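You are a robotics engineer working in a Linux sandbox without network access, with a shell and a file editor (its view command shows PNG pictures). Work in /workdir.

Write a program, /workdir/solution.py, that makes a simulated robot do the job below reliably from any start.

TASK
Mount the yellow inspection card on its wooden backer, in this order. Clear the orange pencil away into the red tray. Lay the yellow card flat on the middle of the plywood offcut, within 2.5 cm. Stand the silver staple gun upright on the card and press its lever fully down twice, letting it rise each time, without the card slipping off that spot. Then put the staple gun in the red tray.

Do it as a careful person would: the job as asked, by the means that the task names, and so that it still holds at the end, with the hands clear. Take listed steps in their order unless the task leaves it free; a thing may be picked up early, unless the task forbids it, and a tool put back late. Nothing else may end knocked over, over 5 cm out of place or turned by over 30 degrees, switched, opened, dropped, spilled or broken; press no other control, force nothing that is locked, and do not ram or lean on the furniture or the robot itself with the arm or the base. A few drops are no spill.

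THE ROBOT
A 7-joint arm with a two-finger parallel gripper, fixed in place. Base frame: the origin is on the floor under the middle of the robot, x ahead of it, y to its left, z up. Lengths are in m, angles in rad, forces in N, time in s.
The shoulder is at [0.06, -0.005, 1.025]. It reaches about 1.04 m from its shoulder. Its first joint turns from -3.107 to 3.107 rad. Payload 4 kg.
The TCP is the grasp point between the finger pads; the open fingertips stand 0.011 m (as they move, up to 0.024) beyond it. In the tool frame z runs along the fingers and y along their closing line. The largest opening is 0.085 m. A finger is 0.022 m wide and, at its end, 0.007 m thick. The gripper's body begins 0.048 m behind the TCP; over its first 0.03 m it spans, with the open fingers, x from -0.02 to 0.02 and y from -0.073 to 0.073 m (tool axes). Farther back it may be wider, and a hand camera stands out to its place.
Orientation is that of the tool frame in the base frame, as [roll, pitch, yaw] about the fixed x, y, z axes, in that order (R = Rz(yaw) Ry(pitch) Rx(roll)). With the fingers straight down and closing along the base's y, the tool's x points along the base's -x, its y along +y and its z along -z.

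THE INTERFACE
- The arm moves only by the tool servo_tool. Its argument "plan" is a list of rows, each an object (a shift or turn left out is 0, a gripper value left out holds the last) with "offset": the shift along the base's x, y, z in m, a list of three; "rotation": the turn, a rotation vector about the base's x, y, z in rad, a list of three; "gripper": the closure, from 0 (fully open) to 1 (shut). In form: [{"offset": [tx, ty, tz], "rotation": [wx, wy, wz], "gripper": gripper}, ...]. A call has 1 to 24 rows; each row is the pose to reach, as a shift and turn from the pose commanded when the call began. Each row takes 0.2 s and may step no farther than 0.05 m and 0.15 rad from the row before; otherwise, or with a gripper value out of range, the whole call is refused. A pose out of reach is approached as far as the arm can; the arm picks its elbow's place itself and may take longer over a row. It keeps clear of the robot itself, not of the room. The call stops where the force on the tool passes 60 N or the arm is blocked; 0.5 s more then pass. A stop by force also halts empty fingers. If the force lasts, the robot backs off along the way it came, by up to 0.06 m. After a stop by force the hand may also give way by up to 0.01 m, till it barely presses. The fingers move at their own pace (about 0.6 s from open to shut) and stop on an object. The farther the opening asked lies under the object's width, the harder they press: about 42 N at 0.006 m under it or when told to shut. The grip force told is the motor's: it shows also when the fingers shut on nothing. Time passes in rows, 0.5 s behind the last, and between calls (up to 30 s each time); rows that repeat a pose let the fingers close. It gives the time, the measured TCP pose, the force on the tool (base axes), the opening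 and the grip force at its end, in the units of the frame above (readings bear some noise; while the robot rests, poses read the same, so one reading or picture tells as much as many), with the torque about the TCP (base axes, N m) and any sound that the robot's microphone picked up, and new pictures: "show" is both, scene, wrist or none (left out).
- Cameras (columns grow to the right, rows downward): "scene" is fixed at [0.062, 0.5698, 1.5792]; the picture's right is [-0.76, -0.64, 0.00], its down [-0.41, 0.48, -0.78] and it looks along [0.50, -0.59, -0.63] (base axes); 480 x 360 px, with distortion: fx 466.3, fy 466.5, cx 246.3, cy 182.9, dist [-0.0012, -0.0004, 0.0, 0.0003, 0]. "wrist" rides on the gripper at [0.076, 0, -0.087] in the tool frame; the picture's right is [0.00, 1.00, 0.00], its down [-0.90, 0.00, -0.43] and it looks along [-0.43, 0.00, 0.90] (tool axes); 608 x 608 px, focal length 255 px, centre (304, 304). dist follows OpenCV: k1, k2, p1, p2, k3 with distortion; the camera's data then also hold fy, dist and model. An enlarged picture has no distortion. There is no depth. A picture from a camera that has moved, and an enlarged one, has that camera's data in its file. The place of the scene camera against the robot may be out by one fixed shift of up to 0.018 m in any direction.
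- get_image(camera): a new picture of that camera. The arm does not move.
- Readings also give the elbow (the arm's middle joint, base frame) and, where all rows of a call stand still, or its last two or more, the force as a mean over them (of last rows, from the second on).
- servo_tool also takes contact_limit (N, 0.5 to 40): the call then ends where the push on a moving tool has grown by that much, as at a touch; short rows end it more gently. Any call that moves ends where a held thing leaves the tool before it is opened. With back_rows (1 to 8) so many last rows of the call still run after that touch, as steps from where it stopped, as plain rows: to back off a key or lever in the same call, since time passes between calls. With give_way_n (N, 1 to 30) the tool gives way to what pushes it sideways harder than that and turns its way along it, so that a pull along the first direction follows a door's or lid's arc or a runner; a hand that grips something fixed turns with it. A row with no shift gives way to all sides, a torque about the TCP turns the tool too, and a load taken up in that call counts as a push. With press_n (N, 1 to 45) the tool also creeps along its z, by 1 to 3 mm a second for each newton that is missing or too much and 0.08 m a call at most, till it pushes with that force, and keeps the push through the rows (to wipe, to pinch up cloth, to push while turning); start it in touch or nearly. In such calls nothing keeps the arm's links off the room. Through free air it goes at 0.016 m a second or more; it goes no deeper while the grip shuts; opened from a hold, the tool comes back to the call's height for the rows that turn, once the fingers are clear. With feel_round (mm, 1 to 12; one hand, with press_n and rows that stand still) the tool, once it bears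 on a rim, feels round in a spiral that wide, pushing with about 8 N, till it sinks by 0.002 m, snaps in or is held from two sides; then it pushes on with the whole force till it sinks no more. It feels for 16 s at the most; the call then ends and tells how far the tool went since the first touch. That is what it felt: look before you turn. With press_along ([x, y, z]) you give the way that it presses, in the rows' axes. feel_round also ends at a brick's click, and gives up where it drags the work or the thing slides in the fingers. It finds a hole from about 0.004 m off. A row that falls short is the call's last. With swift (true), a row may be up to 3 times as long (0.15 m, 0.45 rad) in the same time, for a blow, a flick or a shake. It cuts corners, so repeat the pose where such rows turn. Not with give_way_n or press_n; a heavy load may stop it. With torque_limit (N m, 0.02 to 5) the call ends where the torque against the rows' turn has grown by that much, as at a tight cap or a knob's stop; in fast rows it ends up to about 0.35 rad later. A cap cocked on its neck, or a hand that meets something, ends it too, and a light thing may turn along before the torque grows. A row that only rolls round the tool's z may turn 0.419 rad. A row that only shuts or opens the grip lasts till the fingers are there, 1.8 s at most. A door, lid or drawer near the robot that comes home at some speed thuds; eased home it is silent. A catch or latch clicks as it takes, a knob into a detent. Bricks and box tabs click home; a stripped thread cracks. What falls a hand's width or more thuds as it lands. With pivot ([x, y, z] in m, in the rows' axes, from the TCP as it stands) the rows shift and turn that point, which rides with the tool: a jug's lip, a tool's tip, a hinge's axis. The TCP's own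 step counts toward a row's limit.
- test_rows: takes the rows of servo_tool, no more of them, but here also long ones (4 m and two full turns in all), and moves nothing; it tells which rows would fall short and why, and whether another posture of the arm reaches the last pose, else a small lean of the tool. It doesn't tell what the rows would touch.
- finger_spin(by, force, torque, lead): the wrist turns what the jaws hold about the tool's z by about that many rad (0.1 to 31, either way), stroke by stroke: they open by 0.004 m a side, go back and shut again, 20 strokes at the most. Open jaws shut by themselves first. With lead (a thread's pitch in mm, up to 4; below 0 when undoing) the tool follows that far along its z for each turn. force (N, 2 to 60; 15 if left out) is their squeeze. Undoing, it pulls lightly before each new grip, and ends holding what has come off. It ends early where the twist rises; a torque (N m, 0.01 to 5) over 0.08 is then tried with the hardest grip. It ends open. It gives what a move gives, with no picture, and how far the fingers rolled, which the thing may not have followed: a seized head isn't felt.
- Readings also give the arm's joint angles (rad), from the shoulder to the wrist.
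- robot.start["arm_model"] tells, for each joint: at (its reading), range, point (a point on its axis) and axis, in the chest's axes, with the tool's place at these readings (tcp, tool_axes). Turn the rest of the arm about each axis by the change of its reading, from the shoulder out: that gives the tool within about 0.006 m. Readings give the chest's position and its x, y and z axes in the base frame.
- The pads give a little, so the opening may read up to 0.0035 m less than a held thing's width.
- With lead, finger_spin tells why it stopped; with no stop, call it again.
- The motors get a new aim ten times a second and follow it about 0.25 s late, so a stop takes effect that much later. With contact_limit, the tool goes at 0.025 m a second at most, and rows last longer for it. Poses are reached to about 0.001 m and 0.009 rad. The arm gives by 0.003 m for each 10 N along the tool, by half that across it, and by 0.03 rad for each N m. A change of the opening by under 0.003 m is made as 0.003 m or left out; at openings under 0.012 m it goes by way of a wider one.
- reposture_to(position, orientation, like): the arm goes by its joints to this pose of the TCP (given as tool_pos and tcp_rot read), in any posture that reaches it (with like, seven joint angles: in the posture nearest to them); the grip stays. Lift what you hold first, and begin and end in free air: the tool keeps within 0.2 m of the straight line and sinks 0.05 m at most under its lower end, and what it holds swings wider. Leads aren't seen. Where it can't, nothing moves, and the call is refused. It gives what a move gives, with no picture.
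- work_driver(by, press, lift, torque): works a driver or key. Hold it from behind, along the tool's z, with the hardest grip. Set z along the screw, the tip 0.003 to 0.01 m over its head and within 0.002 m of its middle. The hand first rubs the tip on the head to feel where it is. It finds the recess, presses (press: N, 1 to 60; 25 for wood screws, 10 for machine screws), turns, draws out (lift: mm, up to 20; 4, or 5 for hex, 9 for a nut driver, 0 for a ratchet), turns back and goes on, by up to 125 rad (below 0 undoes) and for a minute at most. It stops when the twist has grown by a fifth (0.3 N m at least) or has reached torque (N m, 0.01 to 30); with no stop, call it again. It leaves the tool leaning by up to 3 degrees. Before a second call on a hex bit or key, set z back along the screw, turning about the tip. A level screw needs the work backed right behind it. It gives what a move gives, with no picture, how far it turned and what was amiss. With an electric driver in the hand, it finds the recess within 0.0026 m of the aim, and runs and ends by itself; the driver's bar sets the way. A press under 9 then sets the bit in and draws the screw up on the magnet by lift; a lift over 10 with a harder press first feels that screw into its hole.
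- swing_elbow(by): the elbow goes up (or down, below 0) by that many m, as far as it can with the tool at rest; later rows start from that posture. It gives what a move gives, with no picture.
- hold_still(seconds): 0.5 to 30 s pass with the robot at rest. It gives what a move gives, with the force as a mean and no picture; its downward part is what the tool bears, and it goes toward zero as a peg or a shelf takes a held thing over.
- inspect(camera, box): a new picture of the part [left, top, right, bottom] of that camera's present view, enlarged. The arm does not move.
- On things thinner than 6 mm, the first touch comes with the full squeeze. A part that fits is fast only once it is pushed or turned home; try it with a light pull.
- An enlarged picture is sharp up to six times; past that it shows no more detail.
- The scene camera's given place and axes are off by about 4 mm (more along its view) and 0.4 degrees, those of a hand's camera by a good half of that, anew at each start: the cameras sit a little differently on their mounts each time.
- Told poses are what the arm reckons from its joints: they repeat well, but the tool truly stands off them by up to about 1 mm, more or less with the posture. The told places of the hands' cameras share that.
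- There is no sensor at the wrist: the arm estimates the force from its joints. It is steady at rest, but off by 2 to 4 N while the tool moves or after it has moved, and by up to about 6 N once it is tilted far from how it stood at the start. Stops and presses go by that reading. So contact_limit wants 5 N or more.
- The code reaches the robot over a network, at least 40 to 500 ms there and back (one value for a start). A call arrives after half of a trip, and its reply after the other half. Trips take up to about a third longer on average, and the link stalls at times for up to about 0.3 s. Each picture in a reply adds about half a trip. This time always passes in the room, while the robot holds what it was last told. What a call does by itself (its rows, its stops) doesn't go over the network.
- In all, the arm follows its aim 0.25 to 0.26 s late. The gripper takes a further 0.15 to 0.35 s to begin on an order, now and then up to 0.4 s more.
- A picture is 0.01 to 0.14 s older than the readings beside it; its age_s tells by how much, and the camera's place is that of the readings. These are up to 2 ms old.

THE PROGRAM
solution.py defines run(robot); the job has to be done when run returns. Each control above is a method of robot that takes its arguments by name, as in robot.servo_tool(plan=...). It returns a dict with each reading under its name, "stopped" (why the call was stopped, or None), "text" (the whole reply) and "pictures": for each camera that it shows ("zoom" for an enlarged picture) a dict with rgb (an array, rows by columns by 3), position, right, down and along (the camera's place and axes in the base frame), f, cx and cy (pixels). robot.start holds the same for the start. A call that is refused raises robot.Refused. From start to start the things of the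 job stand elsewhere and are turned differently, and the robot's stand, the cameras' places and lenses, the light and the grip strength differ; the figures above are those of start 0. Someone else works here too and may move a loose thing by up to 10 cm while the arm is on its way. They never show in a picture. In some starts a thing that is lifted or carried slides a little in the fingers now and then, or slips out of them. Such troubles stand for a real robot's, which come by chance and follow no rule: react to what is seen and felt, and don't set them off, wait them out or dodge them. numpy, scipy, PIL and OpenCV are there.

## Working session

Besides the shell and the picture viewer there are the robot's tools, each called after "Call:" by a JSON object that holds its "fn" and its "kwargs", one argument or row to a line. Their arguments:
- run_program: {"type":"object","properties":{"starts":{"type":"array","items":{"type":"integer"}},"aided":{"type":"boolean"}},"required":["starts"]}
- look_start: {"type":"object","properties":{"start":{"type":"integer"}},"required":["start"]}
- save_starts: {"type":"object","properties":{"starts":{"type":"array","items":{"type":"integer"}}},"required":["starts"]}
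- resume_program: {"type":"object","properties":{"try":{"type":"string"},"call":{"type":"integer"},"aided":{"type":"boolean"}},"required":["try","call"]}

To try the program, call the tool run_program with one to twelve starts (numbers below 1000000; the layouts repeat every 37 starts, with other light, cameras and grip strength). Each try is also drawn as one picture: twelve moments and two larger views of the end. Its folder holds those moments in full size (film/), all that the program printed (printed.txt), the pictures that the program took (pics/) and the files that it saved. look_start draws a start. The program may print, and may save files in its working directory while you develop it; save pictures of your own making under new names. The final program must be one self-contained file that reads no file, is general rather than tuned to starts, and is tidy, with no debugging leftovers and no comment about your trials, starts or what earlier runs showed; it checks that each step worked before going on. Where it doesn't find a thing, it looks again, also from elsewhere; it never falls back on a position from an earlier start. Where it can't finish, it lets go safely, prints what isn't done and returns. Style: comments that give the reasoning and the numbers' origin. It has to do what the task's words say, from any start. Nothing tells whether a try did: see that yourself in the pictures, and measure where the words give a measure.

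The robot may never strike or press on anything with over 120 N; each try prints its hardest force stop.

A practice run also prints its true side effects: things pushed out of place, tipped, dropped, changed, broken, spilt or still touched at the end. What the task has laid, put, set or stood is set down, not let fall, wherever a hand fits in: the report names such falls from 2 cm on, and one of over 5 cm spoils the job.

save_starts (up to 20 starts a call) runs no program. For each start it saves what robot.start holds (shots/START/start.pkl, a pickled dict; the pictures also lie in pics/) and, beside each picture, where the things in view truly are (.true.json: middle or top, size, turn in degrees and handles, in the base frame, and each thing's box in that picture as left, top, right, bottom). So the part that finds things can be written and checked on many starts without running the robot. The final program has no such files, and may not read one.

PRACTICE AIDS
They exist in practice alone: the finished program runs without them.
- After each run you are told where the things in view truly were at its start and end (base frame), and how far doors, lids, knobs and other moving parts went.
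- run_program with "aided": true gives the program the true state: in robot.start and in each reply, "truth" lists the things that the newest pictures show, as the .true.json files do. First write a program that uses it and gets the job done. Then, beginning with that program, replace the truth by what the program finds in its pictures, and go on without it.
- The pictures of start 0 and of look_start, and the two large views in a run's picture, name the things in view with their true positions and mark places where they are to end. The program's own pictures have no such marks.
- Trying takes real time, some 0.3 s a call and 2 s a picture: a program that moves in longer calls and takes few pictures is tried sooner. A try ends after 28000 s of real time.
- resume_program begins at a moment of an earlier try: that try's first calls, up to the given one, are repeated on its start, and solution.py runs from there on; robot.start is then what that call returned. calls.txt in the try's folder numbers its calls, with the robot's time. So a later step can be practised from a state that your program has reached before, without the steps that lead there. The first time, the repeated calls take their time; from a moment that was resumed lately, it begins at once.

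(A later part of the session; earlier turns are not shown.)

View /workdir/runs/046_start9256/film.png

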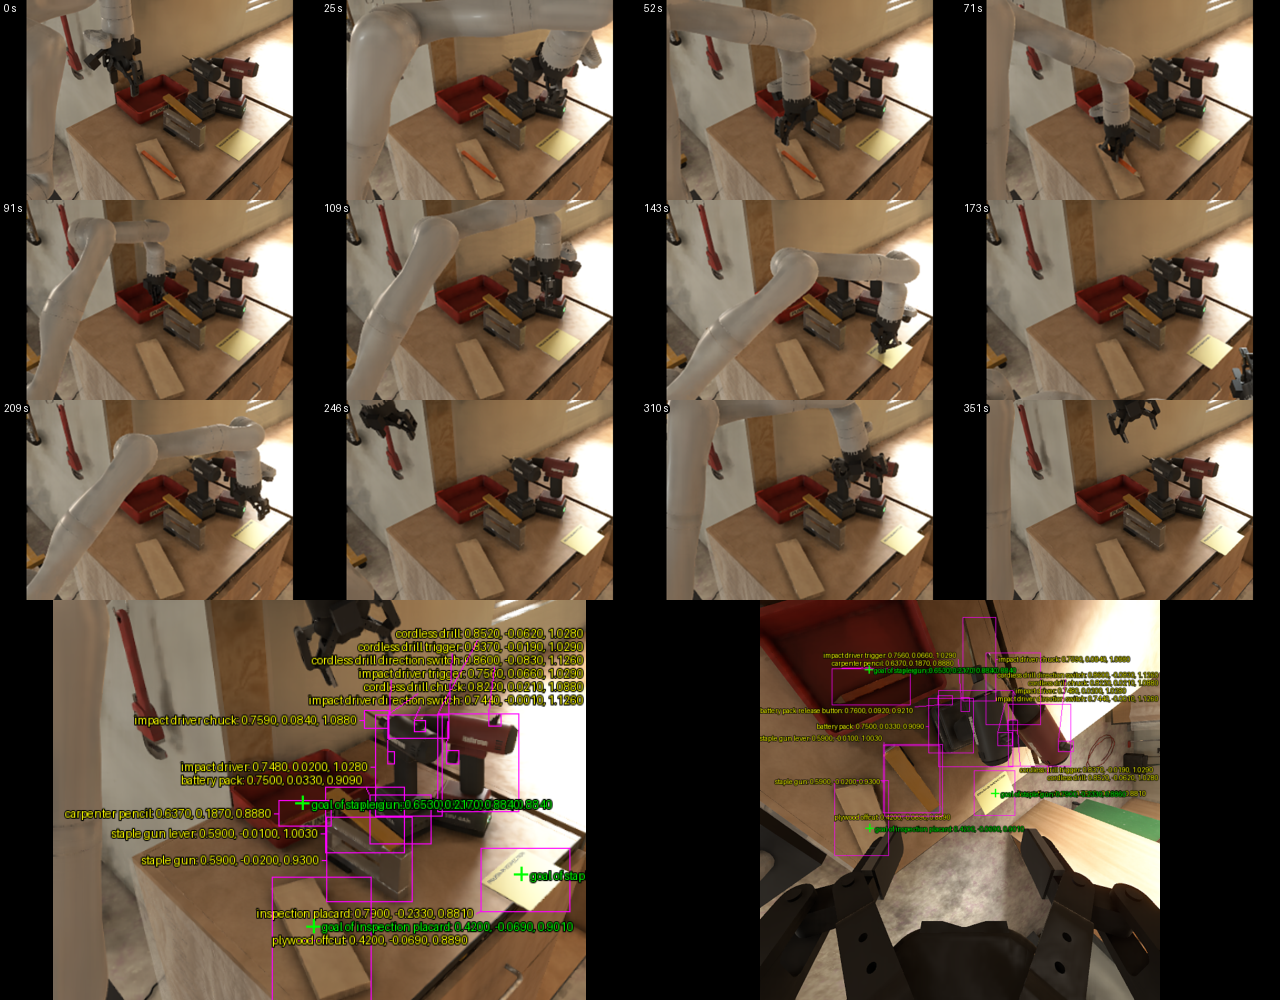

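```bash
cd /workdir && sed -n 520,1130p solution.py
```

```text
        rotation = Rotation.from_matrix(goal.R @ start.R.T).as_rotvec()
        p, R = between(start, goal, 0.02, 0.1)
        wrist = np.unwrap(np.r_[self.arm.joints[6], self.arm.postures(p, R)[0][:, 6]])
        extra = 2 * np.pi * np.round(wrist[-1] / (2 * np.pi))
        in_base, in_tool = (-extra * UP, 0 * UP) if keep_level else (0 * UP, extra * UP)

        def turned(shares):
            first, second, third = (Rotation.from_rotvec(np.outer(shares, part)).as_matrix()
                                    for part in (in_base, rotation, in_tool))
            return first @ second @ start.R @ third
        turned.angle = np.linalg.norm(in_base + rotation + start.R @ in_tool)
        return turned

# ------------------------------------------------------------------ seeing

CAMERA = np.array([0.076, 0.0, -0.087])    # the wrist camera's place in the tool's axes

# The left half of the open hand in the wrist picture, with 6 pixels to spare.
# However far the jaws shut, they stay under row 325.
OPEN_HAND = np.array([(0, 462), (38, 424), (78, 424), (122, 414), (144, 390), (184, 341),
                      (213, 339), (221, 378), (200, 440), (204, 492), (230, 481), (304, 481),
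                      (304, 608), (0, 608)])
ABOVE_HAND = 325


def slab(length, width, heights, radius=0.0):
    """The corners of a level slab whose upright edges may be rounded."""
    return np.array([np.sign(heading(a)) * [length / 2 - radius, width / 2 - radius, 0]
                     + radius * heading(a) + h * UP
                     for a in np.radians(np.arange(15, 360, 30)) for h in heights])


LEVER_TOP = np.array([[u, side, h] for u, h in (LEVER_FRONT, LEVER_REAR)
                      for side in (-0.0157, 0.0157)])

# What is looked for of each thing: the corners of a convex body of one colour.
BODIES = {
    "tray": np.vstack([slab(*TRAY[:2], (TRAY[2],), 0.018), slab(0.251, 0.165, (0.0,), 0.012)]),
    "plywood": slab(*PLYWOOD[:2], (PLYWOOD[2],)),
    "card": slab(*CARD[:2], (CARD[2],)),
    "pencil": slab(0.154, PENCIL[1], (0.002, PENCIL[2] - 0.001)),
    "gun": np.vstack([LEVER_TOP, LEVER_TOP - [0.002, 0, 0.008]])}


def ramp(values, zero, one):
    return np.clip((values - zero) / (one - zero), 0, 1)


def grown(mask, pixels):
    return cv2.dilate(mask.astype(np.uint8), np.ones((2 * pixels + 1,) * 2, np.uint8)) > 0


def wood_tones(tones):
    """The bench's tones: the commonest brown, where deeper ones count more than the floor's."""
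    warm, yellow, _ = tones.T
    brown = (abs(warm - yellow) < 0.25) * np.exp(4 * np.minimum(warm + yellow, 1.3))
    steps = np.arange(0.2, 0.8, 0.02)
    counts = np.histogram2d(warm, yellow, (steps, steps), weights=brown)[0]
    counts = ndimage.gaussian_filter(counts, 1.5)
    peak = steps[list(np.unravel_index(counts.argmax(), counts.shape))] + 0.01
    weights = np.exp(-(((tones[:, :2] - peak) / 0.08) ** 2).sum(1)) + 1e-12
    return (weights @ tones / weights.sum()).astype(np.float32)


class View:
    """One wrist picture: where points appear in it, and how much each pixel is like each thing."""

    def __init__(self, picture, held=None):
        self.position = np.array(picture["position"])
        self.axes = np.array([picture[axis] for axis in ("right", "down", "along")])
        self.f, self.centre = picture["f"], np.array([picture["cx"], picture["cy"]]) - 0.5
        # The logit undoes the camera's tone curve. Light and colour cast then only add
        # to the tones, so they drop out against the bench's own tones.
        self.rgb = rgb = cv2.GaussianBlur(picture["rgb"].astype(np.float32), (0, 0), 0.7)
        red, green, blue = np.moveaxis(np.log((rgb + 4) / (320 - rgb)), -1, 0)
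        tones = np.dstack([red - green, green - blue, green])
        warm, yellow, light = np.moveaxis(tones - wood_tones(tones[::4, ::4].reshape(-1, 3)), -1, 0)
        # Measured (warm, yellow): card (-0.12, 0.45), lever (0.15, 0.47), pencil (0.75, 0.2),
        # tray (0.9, -0.2), floor (-0.2, -0.25). Each limit lies midway between two of these.
        amber, orange = warm - 0.2 * (yellow - 0.45), yellow - 0.15 * warm
        self.like = like = {
            "card": (ramp(yellow - 0.3 * warm, 0.12, 0.28) * ramp(yellow, 0.0, 0.1)
                     * ramp(amber, 0.07, -0.01)),
            "gun": (ramp(yellow, 0.12, 0.26) * ramp(amber, -0.01, 0.07)
                    * ramp(yellow - warm, -0.2, -0.05)),
            "tray": ramp(warm, 0.3, 0.55) * ramp(warm - yellow, 0.55, 0.8),
            "wood": ramp(abs(yellow), 0.26, 0.16) * ramp(abs(yellow - warm), 0.3, 0.2),
            "warm": np.clip(warm + yellow, -0.6, 0.0)}
        # The pencil is told from the tray by the tray's own tone, which is -0.33 as a
        # rule and -0.2 at most. Where red meets yellow or brown, the blur leaves a thin
        # orange line, which is wiped out.
        orange -= min(np.median(np.r_[orange[like["tray"] > 0.5], np.full(2000, -0.33)]), -0.2)
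        like["pencil"] = cv2.morphologyEx(
            ramp(warm, 0.25, 0.45) * ramp(orange, 0.13, 0.29) * ramp(warm - yellow, 0.1, 0.25),
            cv2.MORPH_OPEN, np.ones((3, 3)))
        # The plywood has the bench's colour, but is about 0.3 lighter. NaN means hidden.
        like["plywood"] = np.where(grown(like["wood"] < 0.3, 1), np.nan, light / 0.3)
        # The lever's blurred rim has the card's tone.
        like["card"][grown(cv2.blur(like["gun"], (5, 5)) > 0.7, 4)] = np.nan
        # Tools are grey or dark red and darker than the bench; their bits are thin lines.
        self.dark = (yellow < -0.22) & (light < -0.1) & (like["tray"] < 0.3)
        self.lines, self.thick_lines = (
            np.abs(rgb - cv2.medianBlur(picture["rgb"], size)).max(-1) > 0.13 * (rgb.max(-1) + 40)
            for size in (11, 31))

        self.hidden = np.zeros(green.shape, np.uint8)
        if held is None:
            cv2.fillPoly(self.hidden, [OPEN_HAND, OPEN_HAND * [-1, 1] + [green.shape[1], 0]], 1)
        else:
            self.hidden[ABOVE_HAND:] = 1
            self.hidden |= grown(self.silhouette(held), 6)
        for image in like.values():
            image[self.hidden > 0] = np.nan

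    def depth(self, points):
        return np.maximum((points - self.position) @ self.axes[2], 0.01)

    def project(self, points):
        across = (points - self.position) @ self.axes[:2].T
        return self.centre + self.f * across / self.depth(points)[..., None]

    def silhouette(self, points):
        """The pixels covered by the convex body with these corners."""
        hull = cv2.convexHull(np.round(self.project(points)).astype(np.int32))
        return cv2.fillConvexPoly(np.zeros(self.rgb.shape[:2], np.uint8), hull, 1) > 0

    @staticmethod
    def sample(image, pixels):
        """The image at a table of pixel positions; NaN outside it."""
        return cv2.remap(image, pixels.astype(np.float32), None, cv2.INTER_LINEAR,
                         borderValue=(np.nan,) * 3)

    def above(self, name, points):
        """The likeness to a thing at a table of points."""
        return self.sample(self.like[name], self.project(points))

    def edges(self, name, place, reach):
        """Look for the thing's border within reach of where it would be.

        Returns 100 points of the border in the thing's axes, the border's normals in the
        picture, the pixels found (NaN for none) and which of the points are in sight.
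        """
        body = BODIES[name]
        corners = self.project(place.to_base(body))
        ring = cv2.convexHull(corners.astype(np.float32), returnPoints=False)[:, 0]
        ring = np.append(ring, ring[0])
        marks = np.cumsum(np.r_[0, np.linalg.norm(np.diff(body[ring], axis=0), axis=1)])
        at = (np.arange(100) + 0.5) / 100 * marks[-1]
        points = np.column_stack([np.interp(at, marks, column) for column in body[ring].T])
        sides = np.diff(corners[ring], axis=0)[np.searchsorted(marks, at) - 1]
        normals = sides[:, ::-1] * [1, -1] / (np.linalg.norm(sides, axis=1)[:, None] + 1e-9)
        pixels = self.project(place.to_base(points))
        span = int(np.clip(reach * self.f / self.depth(place.to_base(body)).mean(), 3, 40))
        steps = np.arange(-span - 1.5, span + 2, 0.5)
        across = pixels[:, None] + steps[:, None] * normals[:, None]
        profile, colours = self.sample(self.like[name], across), self.sample(self.rgb, across)
        drop, steps = profile[:, :-6] - profile[:, 6:], steps[3:-3]
        in_sight = np.isfinite(drop[:, abs(steps) <= 1]).all(1)
        drop = np.maximum(np.nan_to_num(drop), 0)
        best = np.argmax(drop * (1 - 0.4 * (steps / span) ** 2), axis=1)
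        # The likeness tells which edge it is; the plain colours tell exactly where.
        change = np.nan_to_num(((colours[:, 1:-5] - colours[:, 5:-1]) ** 2).sum(-1))
        weight = change * (abs(steps - steps[best, None]) <= 2.5) + 1e-9
        found = pixels + normals * ((weight @ steps) / weight.sum(1))[:, None]
        found[drop[np.arange(100), best] < 0.3] = np.nan
        return points, normals, found, in_sight


# share: the part of the border in sight that the picture confirms; count: how many
# points of it that is; doubt: by how much the place could be off, given those points.
Fit = namedtuple("Fit", "place share count doubt")


def fit_border(name, views, place, reaches, z_doubt):
    """Move a thing till its border lies on the pictures' edges, looking ever more narrowly.

    This is least squares on x, y, z and yaw, held loosely to the first guess, in which
    points count less the farther they miss.
    """
    start = np.array(place)
    slack = np.array([0.03, 0.03, z_doubt, 0.3])
    for reach in reaches:
        seen = [(view, *view.edges(name, place, reach)) for view in views]

        def misses(values):
            at = Place(*values)
            return np.concatenate([((view.project(at.to_base(points)) - found) * normals).sum(1)
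                                   for view, points, normals, found, _ in seen])
        values = np.array(place)
        for scale in reach * np.array([600, 400, 300, 200]) + 0.5:
            miss = misses(values)
            slopes = np.nan_to_num([(misses(values + 1e-4 * unit) - miss) / 1e-4
                                    for unit in np.eye(4)]).T
            weights = np.nan_to_num(1 / (1 + (miss / scale) ** 2) ** 2)
            # Neighbouring points err alike, so ten of them count as one measurement.
            firmness = 0.1 * slopes.T @ (weights[:, None] * slopes) + np.diag(slack ** -2)
            pull = 0.1 * slopes.T @ (weights * np.nan_to_num(miss)) + (values - start) / slack ** 2
            values = values - np.linalg.solve(firmness, pull)
        place = Place(*values)
    points, in_sight = (np.concatenate([item[i] for item in seen]) for i in (1, 4))
    # The short ends alone fix the place lengthwise, so their few points count for more.
    size = np.ptp(BODIES[name], axis=0)[:2]
    at_end = np.argmax(abs(points[:, :2] - BODIES[name][:, :2].mean(0)) / size, axis=1) == 0
    worth = in_sight * np.where(at_end, np.sqrt(size[0] / size[1]), 1)
    leeway = np.repeat([1 + 0.0008 * view.f / view.depth(place.to_base(BODIES[name])).mean()
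                        for view in views], 100)
    count = worth @ np.nan_to_num(1 / (1 + (misses(values) / leeway) ** 2))
    doubt = np.sqrt(np.diag(np.linalg.inv(firmness)) @ [1, 1, 0, 0.05 ** 2])
    return Fit(place, count / (worth.sum() + 5), count, doubt)


def level_table(xs, ys):
    return grid(xs, ys, [0.0]).reshape(len(xs), len(ys), 3)


def plane(middle, reach, cell):
    """A square table of level points round a point."""
    steps = cell * np.arange(-(reach // cell), reach // cell + 1)
    return middle + level_table(steps, steps)


def guesses(name, views, middle, reach, count):
    """The likeliest Places for a thing within reach of the point middle.

    The pictures are redrawn as seen from above. For every place and turn, the edges
    that face the right way are summed along the four sides of the thing's outline.
    """
    cell, body = 0.005, BODIES[name]
    half = np.ptp(body, axis=0)[:2] / 2
    top = body[body[:, 2] >= np.median(body[:, 2]), 2].mean()
    points = plane(middle, reach + half[1], cell)
    slopes = np.array([np.gradient(view.above(name, points + top * UP)) for view in views])
    seen = np.isfinite(slopes).all(1).sum(0)
    slopes = np.nan_to_num(slopes)
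    window = plane(np.zeros(3), np.hypot(*half) + 3 * cell, cell)
    yaws = np.radians(np.arange(0, 180, 5))
    scores = np.zeros((len(yaws), *seen.shape), np.float32)
    for score, yaw in zip(scores, yaws):
        for quarter in range(4):
            side = Place(0, 0, 0, yaw + quarter * np.pi / 2)
            out, along, _ = np.moveaxis(side.to_local(window), -1, 0)
            half_out, half_along = np.roll(half, quarter)
            line = np.exp(-((out - half_out) / 0.006) ** 2) * (abs(along) < half_along)
            cos, sin = heading(side.yaw)[:2].astype(np.float32)
            drop = ramp(-cos * slopes[:, 0] - sin * slopes[:, 1], 0.15, 0.45).sum(0) / (seen + 0.5)
            score += cv2.filter2D(drop.astype(np.float32), -1, line)
    turns, best = yaws[np.argmax(scores, 0)], np.max(scores, 0)
    for _ in range(count):
        peak = np.unravel_index(best.argmax(), best.shape)
        yield Place(*points[peak], turns[peak])
        best[np.linalg.norm(points - points[peak], axis=-1) < 0.025] = -np.inf


def bench_height(views, middle):
    """The level at which the pictures agree best on where the card is."""
    levels = middle[2] + np.arange(-0.40, 0.10, 0.01)
    agreement = []
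    for level in levels:
        points = plane(np.r_[middle[:2], level], 1.1, 0.01)
        cards = np.nan_to_num([view.above("card", points) for view in views])
        agreement.append((cards.sum(0) ** 2 - (cards ** 2).sum(0)).sum() / (cards.sum() + 1))
    return levels[np.argmax(agreement)]


def warmth(views, points):
    """How warm the colour is at a table of points: the floor is greyer than the bench."""
    seen = np.array([view.above("warm", points) for view in views])
    return np.ma.masked_invalid(seen).mean(0)


def rough_edge(views, card, shoulder):
    """The longest edge of the bench within 0.25 m of the card, and its end by the robot."""
    best = -np.inf, None
    out, along = np.arange(-0.08, 0.29, 0.01), np.arange(-0.5, 0.5, 0.025)
    for yaw in np.radians(np.arange(0, 360, 2)):
        table = warmth(views, card._replace(yaw=yaw).to_base(level_table(out, along)))
        drop = (table[:-2] - table[2:]).filled(0).sum(1)
        drop = np.convolve(drop, [1, 2, 1], "same")
        if drop.max() > best[0]:
            best = drop.max(), card._replace(yaw=yaw).shifted(out[1 + drop.argmax()])
    edge = best[1]
    along = np.sign(edge.to_local(shoulder)[1]) * np.arange(0.1, 0.9, 0.01)
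    table = warmth(views, edge.to_base(level_table(np.arange(-0.5, -0.02, 0.01), along)))
    drop = (table[:, :-4] - table[:, 4:]).filled(0).sum(0)
    return edge, along[2 + np.convolve(drop, [1, 2, 1], "same").argmax()]
< truncated lines 286-301 >
...our[4:] - colour[:-4], axis=-1)
        highest = ndimage.maximum_filter1d(np.nan_to_num(change), 5, axis=0)
        for i, first in enumerate(((change > 0.1) & (change >= highest)).argmax(0)):
            in_sight = np.isfinite(wood[:first + 5, i]).all()
            if first > 2 and in_sight and (wood[:first - 1, i] > 0.5).all():
                marks.append((out[first + 2], along[10 * i + 5]))
    if len(marks) < 6:
        return None
    offset, along = np.transpose(marks)
    lines = grid(out, np.arange(-1, 1, 0.02) * reach / 0.5)
    votes = np.exp(-((offset - lines[:, :1] - lines[:, 1:] * along) / 0.002) ** 2).sum(1)
    shift, slope = lines[(votes * (1 - 0.1 * abs(lines[:, 1]) * 0.5 / reach)).argmax()]
    return edge.shifted(shift, turn=-slope) if votes.max() > max(5, 0.3 * len(marks)) else None


class Clutter:
    """Whatever else stands on the bench, as the cubes that no picture shows to be empty.

    A cube is empty once the bench or one of the job's things was seen through it. It
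    counts as filled if it hid the bench in two pictures and was never seen to be empty.
    """

    CELL = 0.01

    def __init__(self, room, shoulder):
        self.room = room
        self.base = room.top    # the cubes stay put when the bench's height is corrected
        steps = np.arange(-1.0, 1.2, self.CELL)
        ground = grid(steps, steps, [0.0]) + [*shoulder[:2], room.top]
        ground = ground[self.on_bench(ground) & (np.linalg.norm(ground - shoulder, axis=1) < 1.1)]
        # Under 3 cm, print and shadows would pass for things.
        heights = np.arange(0.03, 0.305, self.CELL)
        self.cubes = (ground[:, None] + heights[:, None] * UP).reshape(-1, 3)
        self.votes = np.zeros(len(self.cubes))

    def on_bench(self, points):
        room = self.room
        out, across, _ = room.edge.to_local(points).T
        return (out < -0.015) & (out > -0.55) & (across / room.end < 1 - 0.025 / abs(room.end))

    def carve(self, *views):
        for view in views:
            self.see_through(view)
        self.room.clutter = self.distances()

    def see_through(self, view):
        """Drop the cubes that a picture shows to be empty; vote for those that hide the bench."""
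        things = self.room.things

        def shape(name, points, margin):
            if name not in things:
                return np.zeros_like(view.dark)
            return grown(view.silhouette(things[name].to_base(points)), margin)
        pixels = view.project(self.cubes)
        inside = np.flatnonzero(((pixels > 0) & (pixels < len(view.dark) - 1)).all(1))
        cubes, (column, row) = self.cubes[inside], np.round(pixels[inside]).astype(int).T
        radius = np.minimum(0.7 * self.CELL * view.f / view.depth(cubes), 7)

        def covers(mask):
            return ndimage.distance_transform_edt(~mask)[row, column] < radius
        # The gun is as grey as any tool. It tells nothing, except that the air
        # above it is empty if its lever shows in full.
        hand = view.hidden > 0
        gun, lever = shape("gun", GUN_POINTS, 3), shape("gun", BODIES["gun"], 0)
        in_full = (view.like["gun"][lever] > 0.5).sum() > 0.8 * lever.sum()
        unknown = covers(hand) | covers(gun) & ~(in_full & (cubes[:, 2] > self.room.top + 0.16))
        printed = np.any([shape(name, BODIES[name], 4)
                          for name in ("card", "pencil", "plywood")], axis=0)
        red = (view.like["tray"] > 0.3) & ~shape("tray", BODIES["tray"], 4) & ~printed
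        dark = covers((view.dark | red) & ~hand & ~gun)
        lines = covers(view.lines & ~hand & ~gun & ~printed)
        # Within 0.2 m a 6 mm bit is 8 pixels wide or more.
        unknown |= covers(view.thick_lines & ~printed) & (view.depth(cubes) < 0.2)
        self.votes[inside] += np.maximum(dark, 0.5 * lines)
        keep = np.ones(len(self.cubes), bool)
        keep[inside[~(dark | lines | unknown)]] = False
        # Shadows cling to the job's own things, and other things keep a finger's width off them.
        for name, margin in (("gun", [0.02, 0.025, 0.06]), ("tray", 0.015)):
            if name in things:
                reach = np.array(SIZES[name]) * [0.5, 0.5, 1] + margin
                keep &= (abs(things[name].to_local(self.cubes)) > reach).any(1)
        self.cubes, self.votes = self.cubes[keep], self.votes[keep]

    def distances(self):
        """A corner, the cell size and a table of distances to the filled cubes."""
        cubes = self.cubes[self.votes >= 2]
        if not len(cubes):
            return None
        corner = np.r_[cubes[:, :2].min(0) - 0.12, self.base - 0.02]
        cells = np.round((cubes - corner) / self.CELL).astype(int)
        filled = np.zeros(cells.max(0) + 12, bool)
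        filled[tuple(cells.T)] = True
        # A real thing stands on the bench, on more than a label's or a seam's few cubes.
        # The lowest cubes are in layer 5, and what is under them counts as filled too.
        # A gap of one cube is bridged, as a thin part may vanish before a seam.
        labels, count = ndimage.label(ndimage.maximum_filter(filled, 2), np.ones((3, 3, 3)))
        labels *= filled
        filled &= (np.bincount(labels[..., 5].ravel(), minlength=count + 1) >= 25)[labels]
        filled[..., :5] = filled[..., 5:6]
        if not filled.any():
            return None
        return corner, self.CELL, ndimage.distance_transform_edt(~filled, self.CELL)


class Eyes:
    """Keeps the Room up to date from the wrist camera's pictures."""

    def __init__(self, robot, room, shoulder):
        self.robot, self.room, self.shoulder = robot, room, shoulder
        self.clutter = None
        self.top_doubt = 0.015    # by how much the bench's height may be off
        self.edge_sure = False    # whether two measurements have agreed on its edge

    def snap(self, held=None):
        """Take a picture; held is the points of a thing in the hand."""
        return View(self.robot.get_image(camera="wrist")["pictures"]["wrist"], held)

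    def level_under(self, name, point):
        """The height of what a thing at this point would rest on."""
        room = self.room
        if name not in ("tray", "plywood"):
            if room.over("tray", point):
                return room.top + TRAY_FLOOR[2]
            if room.over("plywood", point):
                return room.top + PLYWOOD[2] + CARD[2] * (name == "gun")
        return room.top

    def best_fit(self, name, views, starts):
        """Fit the thing from each of these places, and prefer the one where it was."""
        known = self.room.things.get(name)
        if name == "gun":    # the same lever with the nose at its other end
            starts = starts + [start.shifted(LEVER_FRONT[0] + LEVER_REAR[0], turn=np.pi)
                               for start in starts]
        rated = []
        for start in starts:
            place = fit_border(name, views, start, (0.025, 0.012, 0.006), 0.015).place
            # The apparent size gives the height to 7 mm; what is well above that lies on something.
            level = self.level_under(name, place.point)
            resting = place.z < level + 0.011
            z = level if resting else place.z
            fit = fit_border(name, views, place._replace(z=z), (0.008, 0.004), 0.004)
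            place, score = fit.place._replace(z=z), fit.count * fit.share * (1 if resting else 0.7)
            if known is not None:
                if name != "gun":    # the others look the same either way round
                    place = place._replace(yaw=known.yaw + wrapped(place.yaw - known.yaw, np.pi))
                score *= 1.3 if place.matches(known) else 1
            rated.append((score, fit._replace(place=place)))
        return max(rated)[1]

    def search(self, views):
        """Find everything anew in pictures of the whole bench. Returns what was not found.

        The search covers the 1.1 m square ahead of the robot, which is about its reach.
        A thing counts as found if well over half of its border in sight is confirmed.
        """
        room = self.room
        ahead = self.shoulder[:2] + [0.5, 0]
        if room.edge is None:
            middle = np.r_[ahead, bench_height(views, self.shoulder)]
            fits = [fit_border("card", views, start, (0.02, 0.012, 0.006), 0.015)
                    for start in guesses("card", views, middle, 0.55, 3)]
            card = max(fits, key=lambda fit: fit.count)
            if card.share < 0.5:
                return ["card"]
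            room.top = card.place.z
            edge, room.end = rough_edge(views, card.place, self.shoulder)
            # The drawer's handles stand out by 58 mm, so the rough edge errs outwards.
            room.edge = exact_edge(views, edge.shifted(-0.02), 0.05)
            if room.edge is None:
                return ["bench's edge"]
        missing = []
        for name in BODIES:
            # Halfway up the plywood will do for things on it as for things beside it.
            middle = np.r_[ahead, room.top + PLYWOOD[2] / 2 * (name not in ("tray", "plywood"))]
            fit = self.best_fit(name, views, list(guesses(name, views, middle, 0.55, 4)))
            if fit.share > 0.55 and fit.doubt < 0.004:
                room.things[name] = fit.place
            else:
                missing.append(name)
        self.clutter = Clutter(room, self.shoulder)
        self.clutter.carve(*views)
        return missing

    def look(self, *names, held=None):
        """Take a picture, and return those of the named things that it shows.

        People move things by up to 0.1 m, so each is sought within 0.15 m of its known
        place. The other things are only corrected where they have plainly moved.
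        """
        room, views = self.room, [self.snap(held)]
        found = set()
        for name in [name for name in BODIES if name in room.things]:
            known = room.things[name]
            fit = self.best_fit(name, views, [known, *guesses(name, views, known.point, 0.15, 3)])
            if name in names and fit.share > 0.6 and fit.doubt < 0.005:
                room.things[name] = fit.place
                found.add(name)
            elif fit.share > 0.8 and fit.count > 70 and flat_distance(fit.place, known) > 0.025:
                room.things[name] = fit.place
        if held is None:
            self.clutter.carve(*views)
            # Card and edge in one picture: the camera's error drops out of their distance.
            if "card" in found and room.inside_edge(room.things["card"].point) < 0.15:
                self.measure_edge(*views)
        return found

    def measure_edge(self, view):
        """Correct the bench's edge from a picture taken close above it.

        Until it is sure, the search is wide enough to undo a mix-up with the drawer front.
        """
        room, card = self.room, self.room.things["card"].point
        edge = exact_edge([view], room.edge, 0.012 if self.edge_sure else 0.03)
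        if edge is not None:
            before, room.edge = room.inside_edge(card), edge
            self.edge_sure |= abs(room.inside_edge(card) - before) < 0.008

    def felt(self, name, point):
        """A thing was felt to rest at this point, which corrects the bench's height."""
        room = self.room
        error = point[2] + 0.001 - self.level_under(name, point)    # the arm gives by 1 mm
        if abs(error) > self.top_doubt:
            return
        self.top_doubt = 0.005
        room.top += error
        room.edge = room.edge.shifted(up=error)
        for other, place in room.things.items():
            room.things[other] = place.shifted(up=error)

# ------------------------------------------------------------------ the job

Option = namedtuple("Option", "cost gap poses extra", defaults=[None])

# A thing in the hand: where it was taken, with which pose and opening, and its
# points in the tool's axes.
Held = namedtuple("Held", "name place grip opening load")

# A grip on the card: its Place turned to head away from the held side, half its size
# that way, how far the fingertips reach in, the tool's pose and the card's points in it.
Pinch = namedtuple("Pinch", "facing half depth grip load")

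# Something to do: the part of the job that it serves, the things that it hangs on,
# the action, and how often it may be tried.
Step = namedtuple("Step", "part things action tries")

PARTS = ["putting the pencil in the tray", "laying the card on the plywood",
         "standing the staple gun on the card", "pressing its lever twice",
         "putting the staple gun in the tray"]


class Setback(Exception):
    """One attempt went wrong; the step looks again and starts over."""


class NoRoom(Setback):
    """No safe plan was found; nothing has moved."""


# What the jaws may read when shut on each thing: 14, 3 and 33 to 42 mm, with room to spare.
GRIP_WIDTHS = {"pencil": (0.006, 0.02), "card": (0.0015, 0.006), "gun": (0.02, 0.05)}


def ranked(options, what, least_gap=LEAST_GAP):
    """The usable options, the cheapest first."""
    usable = [option for option in options if option.gap > least_gap]
    if not usable:
        raise NoRoom(f"no room to {what}")
    return sorted(usable, key=lambda option: option.cost)


def carried(pose, old, new):
    """The tool pose that has a thing at new, if this pose holds it at old."""
    return Pose(new.to_base(old.to_local(pose.p)), about(UP, new.yaw - old.yaw) @ pose.R)


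def taken_along(place, old, new):
    """Where a thing is, seen from above, that went with the tool from pose old to pose new."""
    turn = Rotation.from_matrix(new.R @ old.R.T).as_rotvec()[2]
    x, y, _ = new.p + about(UP, turn) @ (place.point - old.p)
    return Place(x, y, place.z, place.yaw + turn)


def in_hand(pose, points):
    return (points - pose.p) @ pose.R


def with_load(opening, load):
    return np.vstack([hand_balls(opening), np.c_[load, np.zeros(len(load))]])


class Job:
    """The steps of the job. A plan_... method lists ways to do a step and moves nothing."""

    def __init__(self, robot):
        self.arm = Arm(robot)
        self.room = Room()
        self.planner = Planner(self.arm, self.room)
        self.eyes = Eyes(robot, self.room, self.arm.shoulder)
        self.things = self.room.things    # all but the one in the hand
        self.held = None
        self.located = None, set()        # the last close look: the arm's pose and what it showed
        self.cramped = 0                  # how often in a row no plan had room
        self.gun_grips = Counter()        # the grips used so far; a second try takes another
        self.presses = 0
        self.part = 0                     # which of the PARTS is being worked on

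    # -------------------------------------------------------------- moving and looking

    def go(self, poses, step=0.025):
        if not self.arm.follow(poses, step):
            self.planner.bumps.append(self.arm.pose)
```

```bash
cd /workdir && ls runs/046_start9256/pics | grep png | tr '\n' ' '; echo; cat runs/046_start9256/calls.txt | awk '{print $1,$2,$4}' | tr '\n' ';'; ls dev src; cat dev/build.sh
```

```text
000_scene.png 000_wrist.png 003_wrist.png 005_wrist.png 008_wrist.png 012_wrist.png 015_wrist.png 017_wrist.png 020_wrist.png 024_wrist.png 027_wrist.png 048_wrist.png 065_wrist.png 069_wrist.png 072_wrist.png 082_wrist.png 091_wrist.png 095_wrist.png 098_wrist.png 115_wrist.png 117_wrist.png 119_wrist.png 129_wrist.png 137_wrist.png 140_wrist.png 142_wrist.png 145_wrist.png 148_wrist.png 151_wrist.png 153_wrist.png 157_wrist.png 161_wrist.png 163_wrist.png 165_wrist.png 169_wrist.png 171_wrist.png 173_wrist.png 178_wrist.png 181_wrist.png 183_wrist.png 186_wrist.png 189_wrist.png 191_wrist.png 194_wrist.png 
1 8.3 reposture_to;2 8.4 get_image;3 10.9 reposture_to;4 11.0 get_image;5 13.5 reposture_to;6 13.6 get_image;7 25.4 servo_tool;8 26.8 servo_tool;9 26.9 get_image;10 31.1 servo_tool;11 31.2 get_image;12 36.0 servo_tool;13 36.1 get_image;14 40.9 servo_tool;15 40.9 get_image;16 45.8 servo_tool;17 48.0 servo_tool;18 48.1 get_image;19 51.9 servo_tool;20 52.0 get_image;21 55.2 servo_tool;22 56.5 servo_tool;23 59.5 servo_tool;24 61.0 servo_tool;25 64.0 servo_tool;26 65.6 servo_tool;27 66.7 servo_tool;28 67.5 servo_tool;29 69.7 servo_tool;30 70.8 servo_tool;31 73.2 servo_tool;32 74.5 servo_tool;33 75.9 servo_tool;34 77.4 servo_tool;35 78.8 servo_tool;36 79.9 servo_tool;37 80.0 get_image;38 82.9 servo_tool;39 83.9 servo_tool;40 86.9 servo_tool;41 87.9 servo_tool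;42 90.8 servo_tool;43 91.9 servo_tool;44 93.3 servo_tool;45 94.0 servo_tool;46 96.0 servo_tool;47 97.4 servo_tool;48 99.6 servo_tool;49 102.0 servo_tool;50 102.1 get_image;51 106.9 servo_tool;52 109.1 servo_tool;53 109.1 get_image;54 119.1 servo_tool;55 119.2 get_image;56 125.9 servo_tool;57 127.4 servo_tool;58 130.4 servo_tool;59 131.3 servo_tool;60 134.3 servo_tool;61 136.0 servo_tool;62 137.5 servo_tool;63 137.6 get_image;64 139.8 servo_tool;65 142.6 servo_tool;66 144.2 servo_tool;67 145.3 servo_tool;68 147.7 servo_tool;69 150.1 servo_tool;70 150.2 get_image;71 157.7 servo_tool;72 159.0 servo_tool;73 159.1 get_image;74 163.6 servo_tool;75 164.9 servo_tool;76 165.0 get_image;77 173.3 servo_tool;78 175.3 servo_tool;79 176.8 servo_tool;80 179.2 servo_tool;81 179.9 servo_tool;82 181.2 swing_elbow;83 183.3 servo_tool;84 184.1 servo_tool;85 186.1 servo_tool;86 188.3 servo_tool;87 191.5 servo_tool;88 192.8 servo_tool;89 195.4 servo_tool;90 195.5 get_image;91 198.9 servo_tool;92 198.9 get_image;93 204.2 servo_tool;94 204.3 get_image;95 208.8 servo_tool;96 210.2 servo_tool;97 213.2 servo_tool;98 214.0 servo_tool;99 217.0 servo_tool;100 218.9 servo_tool;101 220.4 servo_tool;102 220.4 get_image;103 222.7 servo_tool;104 225.3 servo_tool;105 226.9 servo_tool;106 228.4 servo_tool;107 230.8 servo_tool;108 233.2 servo_tool;109 233.2 get_image;110 237.6 servo_tool;111 239.8 servo_tool;112 239.9 get_image;113 243.0 servo_tool;114 243.1 get_image;115 246.3 servo_tool;116 246.3 get_image;117 253.5 servo_tool;118 256.5 servo_tool;119 256.6 get_image;120 260.3 servo_tool;121 260.4 get_image;122 265.2 servo_tool;123 265.2 get_image;124 269.5 servo_tool;125 271.7 servo_tool;126 272.9 swing_elbow;127 273.0 get_image;128 277.7 servo_tool;129 279.9 servo_tool;130 280.0 get_image;131 283.2 servo_tool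;132 283.3 get_image;133 286.5 servo_tool;134 286.6 get_image;135 293.8 servo_tool;136 296.7 servo_tool;137 296.8 get_image;138 300.6 servo_tool;139 300.7 get_image;140 305.2 servo_tool;141 305.3 get_image;142 309.9 servo_tool;143 312.0 servo_tool;144 313.2 swing_elbow;145 313.3 get_image;146 317.9 servo_tool;147 320.1 servo_tool;148 320.1 get_image;149 323.4 servo_tool;150 323.4 get_image;151 326.7 servo_tool;152 326.8 get_image;153 335.4 servo_tool;154 338.4 servo_tool;155 338.4 get_image;156 342.3 servo_tool;157 342.4 get_image;158 346.8 servo_tool;159 346.9 get_image;160 349.2 servo_tool;161 350.7 servo_tool;dev:
base.py
build.sh
data.py
edge_stats.py
edge_stats2.py
exp_drop.py
exp_grip.py
exp_lay.py
exp_room.py
exp_survey.py
exp_survey2.py
exp_turn.py
fake.py
hooks.py
hooks_eyes.py
hooks_hold.py
kin.py
meas.py
mkhulls.py
model.py
mont.py
replay_png.py
show.py
summ.py
summ2.py
summ3.py
summ4.py
synth.py
t1.py
t2.py
t3.py
t4.py
t_bit.py
t_bit2.py
t_bit3.py
t_bit4.py
t_cal.py
t_col.py
t_fit.py
t_hull.py
t_lean.py
t_lean2.py
t_look.py
t_pencil.py
t_prof.py
t_search.py
t_slide.py
truth_eyes.py

src:
a_head.py
b_arm.py
c_room.py
d_eyes.py
e_job.py
#!/bin/bash
cd /workdir
case $1 in
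truth) cat src/a_head.py src/b_arm.py src/c_room.py dev/truth_eyes.py src/e_job.py dev/hooks.py > solution.py;;
dev) cat src/a_head.py src/b_arm.py src/c_room.py src/d_eyes.py src/e_job.py dev/hooks_eyes.py dev/hooks.py > solution.py;;
final) cat src/a_head.py src/b_arm.py src/c_room.py src/d_eyes.py src/e_job.py > solution.py;;
esac
python3 -m py_compile solution.py
```

```bash
cd /workdir && cat > /tmp/mont2.py <<'EOF'
import sys,glob
from PIL import Image, ImageDraw
run=sys.argv[2]; ids=sys.argv[3:]
W=400; C=4
im=Image.new('RGB',(W*C,W*((len(ids)+C-1)//C)))
for i,n in enumerate(ids):
    p=Image.open(f'runs/{run}/pics/{int(n):03d}_wrist.png').convert('RGB').resize((W,W),Image.LANCZOS)
    ImageDraw.Draw(p).text((4,4),n,fill=(0,255,0))
    im.paste(p,(i%C*W,i//C*W))
im.save(sys.argv[1])
EOF
python3 /tmp/mont2.py /tmp/m.png 046_start9256 98 115 117 119 129 137 140 142 145 151 153 157
```

```text
(no output)
```

View /tmp/m.png

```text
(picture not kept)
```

```bash
cd /workdir && cat dev/replay_png.py; cat dev/data.py; cat dev/t_look.py; cat dev/t_search.py; sed -n 803,822p solution.py; cat runs/046_start9256/pics/137_wrist.json
```

```text
import sys
exec(open('dev/data.py').read()); load_eyes()
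from PIL import Image
def pics(run):
    out=[]
    for f in sorted(glob.glob(f'runs/{run}/pics/*_wrist.png'))[1:]:
        d=json.load(open(f[:-4]+'.json')); d['rgb']=np.array(Image.open(f).convert('RGB')); d['n']=f.split('/')[-1][:3]; out.append(d)
    return out
def edge_err(edge,s,x=None):
    o=bench_frame(s); c=layout_truth(s)['card']; l=o.to_local(c.point); p=o.to_base([l[0],-0.2,0.88])
    return -edge.to_local(p)[0]*1000, np.degrees(wrapped(edge.yaw-o.yaw+np.pi/2))
import sys,json,pickle,glob,time,numpy as np
exec(''.join(open(f).read() for f in ['src/a_head.py']))
NAMES={'pencil':'carpenter pencil','card':'inspection placard','plywood':'plywood offcut','tray':'punch list tray','gun':'staple gun'}
def true_place(t):
    c=t.get('centre',t.get('top')); z=t['foot_top_z'][0] if 'foot_top_z' in t else c[2]-0.004
    return Place(c[0],c[1],z,np.radians(t['yaw']))
def layout_truth(s):
    T={}
    for c in ['wrist','scene']:
        for t in json.load(open(f'shots/{s%37}/pics/000_{c}.true.json'))['things']: T[t['name']]=t
    return {k:true_place(T[v]) for k,v in NAMES.items()}
def bench_frame(s):
    p=layout_truth(s)['plywood']; yaw=round((p.yaw+np.radians(112))/(np.pi/2))*np.pi/2
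    return Place(*(p.point-about(UP,yaw)@[0.42,-0.019,0.88]),yaw)
def proj(pic,P):
    d=np.asarray(P)-pic['position']; z=d@pic['along']
    return np.c_[pic['cx']+pic['f']*(d@pic['right'])/z,pic['cy']+pic['f']*(d@pic['down'])/z]
def startpics():
    for s in range(37): yield s,pickle.load(open(f'shots/{s}/start.pkl','rb'))['pictures']['wrist'],layout_truth(s)
def runpics(pat='runs/0*_start*'):
    for r in sorted(glob.glob(pat)):
        for f in sorted(glob.glob(r+'/v0*.pkl')):
            d=pickle.load(open(f,'rb'))
            if 'chain' in d: yield int(r.split('start')[1]),f,d

def load_eyes():
    exec(''.join(open(f).read() for f in ['src/b_arm.py','src/c_room.py','src/d_eyes.py']),globals())
def seen_place(k,p):
    return p.shifted(-0.0122) if k=='pencil' else p
def held_points(d):
    if not d.get('held') and d['opening']>0.08: return None
    k=d.get('held') or ('pencil' if d['opening']<0.02 else 'gun')
    if k not in d['truth']: return None
    p,R=d['pose']; t=d['truth'][k]; pl=true_place(t)
    if k=='gun': return pl.to_base(grid([-0.09,0.09],[-0.015,0.015],[0,0.11]))
    return pl.to_base(outline(PENCIL))
def err(k,a,b):
    l=b.to_local(a.point); per=2*np.pi if k=='gun' else np.pi
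    return np.r_[l*1000,np.degrees(wrapped(a.yaw-b.yaw,per))]
SH=np.array([0.06,-0.005,1.025])
def surveys(pat='runs/0*_start*'):
    for r in sorted(glob.glob(pat)):
        ds=[pickle.load(open(f,'rb')) for f in sorted(glob.glob(r+'/v00[1-7].pkl'))]
        ds=[d for d in ds if 'survey' in d.get('chain',())]
        if ds: yield int(r.split('start')[1]),r,ds
def show_hull(room,s):
    corner,cell,field=room.clutter; o=bench_frame(s)
    xs,ys,zs=np.arange(0.25,1.15,0.0025),np.arange(0.45,-0.25,-0.0025),np.arange(0.89,1.25,0.01)
    P=o.to_base(grid(ys,xs,zs)[:,[1,0,2]]); d=ndimage.map_coordinates(field,((P-corner)/cell).T,order=0,cval=1).reshape(len(ys),len(xs),-1)
    h=((d<0.001)*(zs-0.88)).max(-1); im=cv2.applyColorMap((h/0.36*255).astype(np.uint8),cv2.COLORMAP_TURBO); im[h==0]=230
    px=lambda p:np.int32(np.c_[(p[:,0]-0.25)/0.0025,(0.45-p[:,1])/0.0025])
    for k,pl in room.things.items():
        sz=dict(pencil=PENCIL,card=CARD,plywood=PLYWOOD,tray=TRAY,gun=GUN)[k]
        cv2.polylines(im,[cv2.convexHull(px(o.to_local(pl.to_base(outline(sz)))))],True,(0,0,0),1)
    for x,y,a in ((0.748,0.07,80),(0.852,-0.012,110)):
        cv2.polylines(im,[px(Place(x,y,0,np.radians(a)).to_base([[-.062,-.035,0],[.09,-.035,0],[.09,0,0],[.17,0,0],[.09,0,0],[.09,.035,0],[-.062,.035,0]]))],True,(255,0,255),1)
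    cv2.putText(im,str(s),(3,15),0,0.5,(0,0,0),1); im[-1]=0; im[:,-1]=0
    return im
def montage(ims,cols,out='view/a.png'):
    ims=list(ims)
    while len(ims)%cols: ims.append(ims[0]*0)
    cv2.imwrite(out,np.vstack([np.hstack(ims[i:i+cols]) for i in range(0,len(ims),cols)]))
def allpics():
    """(label, start, picture, true places, held)"""
    for s in list(range(37))+list(range(1000,1060)):
        yield f's{s}',s,pickle.load(open(f'shots/{s}/start.pkl','rb'))['pictures']['wrist'],layout_truth(s),None
    for s,f,d in runpics():
        if f.startswith('runs/00[1-6]') or f.startswith('runs/006'): continue
        T=layout_truth(s); T.update({k:true_place(t) for k,t in d['truth'].items()})
        yield f[5:].replace('start',''),s,d['pic'],T,held_points(d)
def draw_fit(v,k,place,reach=0.004,im=None):
    im=np.ascontiguousarray(v.rgb.astype(np.uint8)[...,::-1]) if im is None else im
    pts,n,found,ins=v.edges(k,place,reach); px=v.project(place.to_base(pts))
    for p,q,i in zip(px,found,ins):
        cv2.circle(im,tuple(np.int32(np.round(p))),1,(255,0,0) if i else (255,0,255),-1)
        if np.isfinite(q).all(): cv2.circle(im,tuple(np.int32(np.round(q))),1,(0,255,0),-1)
    return im
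def replay(r,upto):
    """Room and Clutter as they were after snap number upto of a dev run."""
    D=[pickle.load(open(f'{r}/v{i:03d}.pkl','rb')) for i in range(1,upto+2)]
    room=Room()
    def state(d): room.top,room.edge,room.end=d['top'],Place(*d['edge']),d['end']; room.things.clear(); room.things.update({k:Place(*p) for k,p in d['things'].items()})
    state(D[3]); c=Clutter(room,SH)
    for i,d in enumerate(D[:-1]):
        if i>=3: state(D[i+1]); room.things.update({k:Place(*p) for k,p in d['things'].items() if k not in room.things})
        if d['held_points'] is None and d['opening']>0.08: c.see_through(View(d['pic']))
    room.clutter=c.distances(); return room,c,D
exec(open('dev/data.py').read()); load_eyes()
np.set_printoptions(precision=1,suppress=True,linewidth=170)
class C:
    def carve(s,*v): pass
rng=np.random.default_rng(0); FITS=[]; _fb=fit_border
def fit_border(n,v,p,r,z):
    f=_fb(n,v,p,r,z)
    if z<1e-2: FITS.append(f)
    return f
S={}
for s,f,d in runpics(sys.argv[1]):
    if not d['tag'] or f[5:8]<'007': continue
    room=Room(); room.top=0.88; o=bench_frame(s)
    T=layout_truth(s); T.update({k:true_place(t) for k,t in d['truth'].items()}); T={k:seen_place(k,p) for k,p in T.items()}
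    e=Eyes(None,room,SH); e.clutter=C(); v=View(d['pic'],held_points(d)); e.snap=lambda h:v; e.view=v
    for k in d['tag']:
      for mode in (0,1):
        room.things.update(T); FITS.clear()
        if mode: room.things[k]=T[k].shifted(*(rng.uniform(0.02,0.1)*heading(rng.uniform(0,7))),turn=rng.uniform(-.4,.4))
        ok=e.look(k); E=err(k,room.things[k],T[k])
        good=[x.share for x in FITS if abs(err(k,x.place,T[k]))[[0,1,3]].max()<6]; bad=[x.share for x in FITS if abs(err(k,x.place,T[k]))[[0,1,3]].max()>=8 and x.doubt<0.005]
        g,b=max(good+[0]),max(bad+[0]); S.setdefault(k,[]).append((g,b,*E))
        if not ok or abs(E).max()>5 or g<0.68 or b>g-0.1: print(f[5:].replace('start',''),d.get('held') or '',mode,k,ok,E,f'{g:.2f} {b:.2f}')
for k,v in S.items(): v=np.array(v); print(k,len(v),'good',np.percentile(v[:,0],[0,5,50])*100,'bad',np.percentile(v[:,1],[50,95,100])*100,'err',np.percentile(abs(v[:,2:]),95,axis=0))
exec(open('dev/data.py').read()); load_eyes()
np.set_printoptions(precision=1,suppress=True,linewidth=170)
ims=[]
for s,r,ds in surveys(sys.argv[1]):
    views=[View(d['pic']) for d in ds]; room=Room(); e=Eyes(None,room,SH); t=time.time()
    fits={}
    found=set(NAMES)-set(e.search(views[:3])); T=layout_truth(s); o=bench_frame(s)
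    print(r,'top',room.top and round((room.top-0.88)*1000,1),'missing',set(NAMES)-found,f'{time.time()-t:.1f}s', end=' ')
    if room.edge is not None: print('edge',(o.to_local(room.edge.point)[1]+0.2).round(4),np.degrees(wrapped(room.edge.yaw-o.yaw+np.pi/2)).round(2),'end',o.to_local(room.edge.to_base([0,room.end,0]))[0].round(3),end='')
    print('\n  ',*[f'{k} {err(k,f,seen_place(k,T[k]))}' for k,f in room.things.items()])
    if room.clutter:
        ims.append(show_hull(room,s))
        for fs in (r+'/v004.pkl',r+'/v00[67].pkl'):
            for f in glob.glob(fs): e.clutter.carve(View(pickle.load(open(f,'rb'))['pic']))
            room.clutter=e.clutter.distances(); ims.append(show_hull(room,s))
montage([cv2.resize(i,None,fx=0.85,fy=0.85,interpolation=cv2.INTER_AREA) for i in ims],6)
    drop = (table[:, :-4] - table[:, 4:]).filled(0).sum(0)
    return edge, along[2 + np.convolve(drop, [1, 2, 1], "same").argmax()]


def exact_edge(views, edge, reach):
    """The line where the wood first ends, seen from the bench; None if there is none.

    The drawer under the top is of the same wood and stands out farther, but a dark
    line parts the two.
    """
    out, along = np.arange(-reach - 0.005, reach + 0.005, 0.001), np.arange(-0.4, 0.4, 0.002)
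    table = edge.to_base(level_table(out, along))
    marks = []
    for view in views:
        pixels = view.project(table)
        colour = np.log(view.sample(view.rgb, pixels) + 10).reshape(len(out), -1, 10, 3).mean(2)
        wood = view.sample(view.like["wood"], pixels).reshape(len(out), -1, 10).mean(2)
        change = np.linalg.norm(colour[4:] - colour[:-4], axis=-1)
        highest = ndimage.maximum_filter1d(np.nan_to_num(change), 5, axis=0)
        for i, first in enumerate(((change > 0.1) & (change >= highest)).argmax(0)):
{"position": [0.7036, -0.2068, 1.1674], "right": [0.1871, -0.9713, 0.1467], "down": [-0.9811, -0.1771, 0.0786], "along": [-0.0503, -0.1587, -0.986], "f": 255.1, "cx": 304.0, "cy": 304.0, "age_s": 0.038}
```

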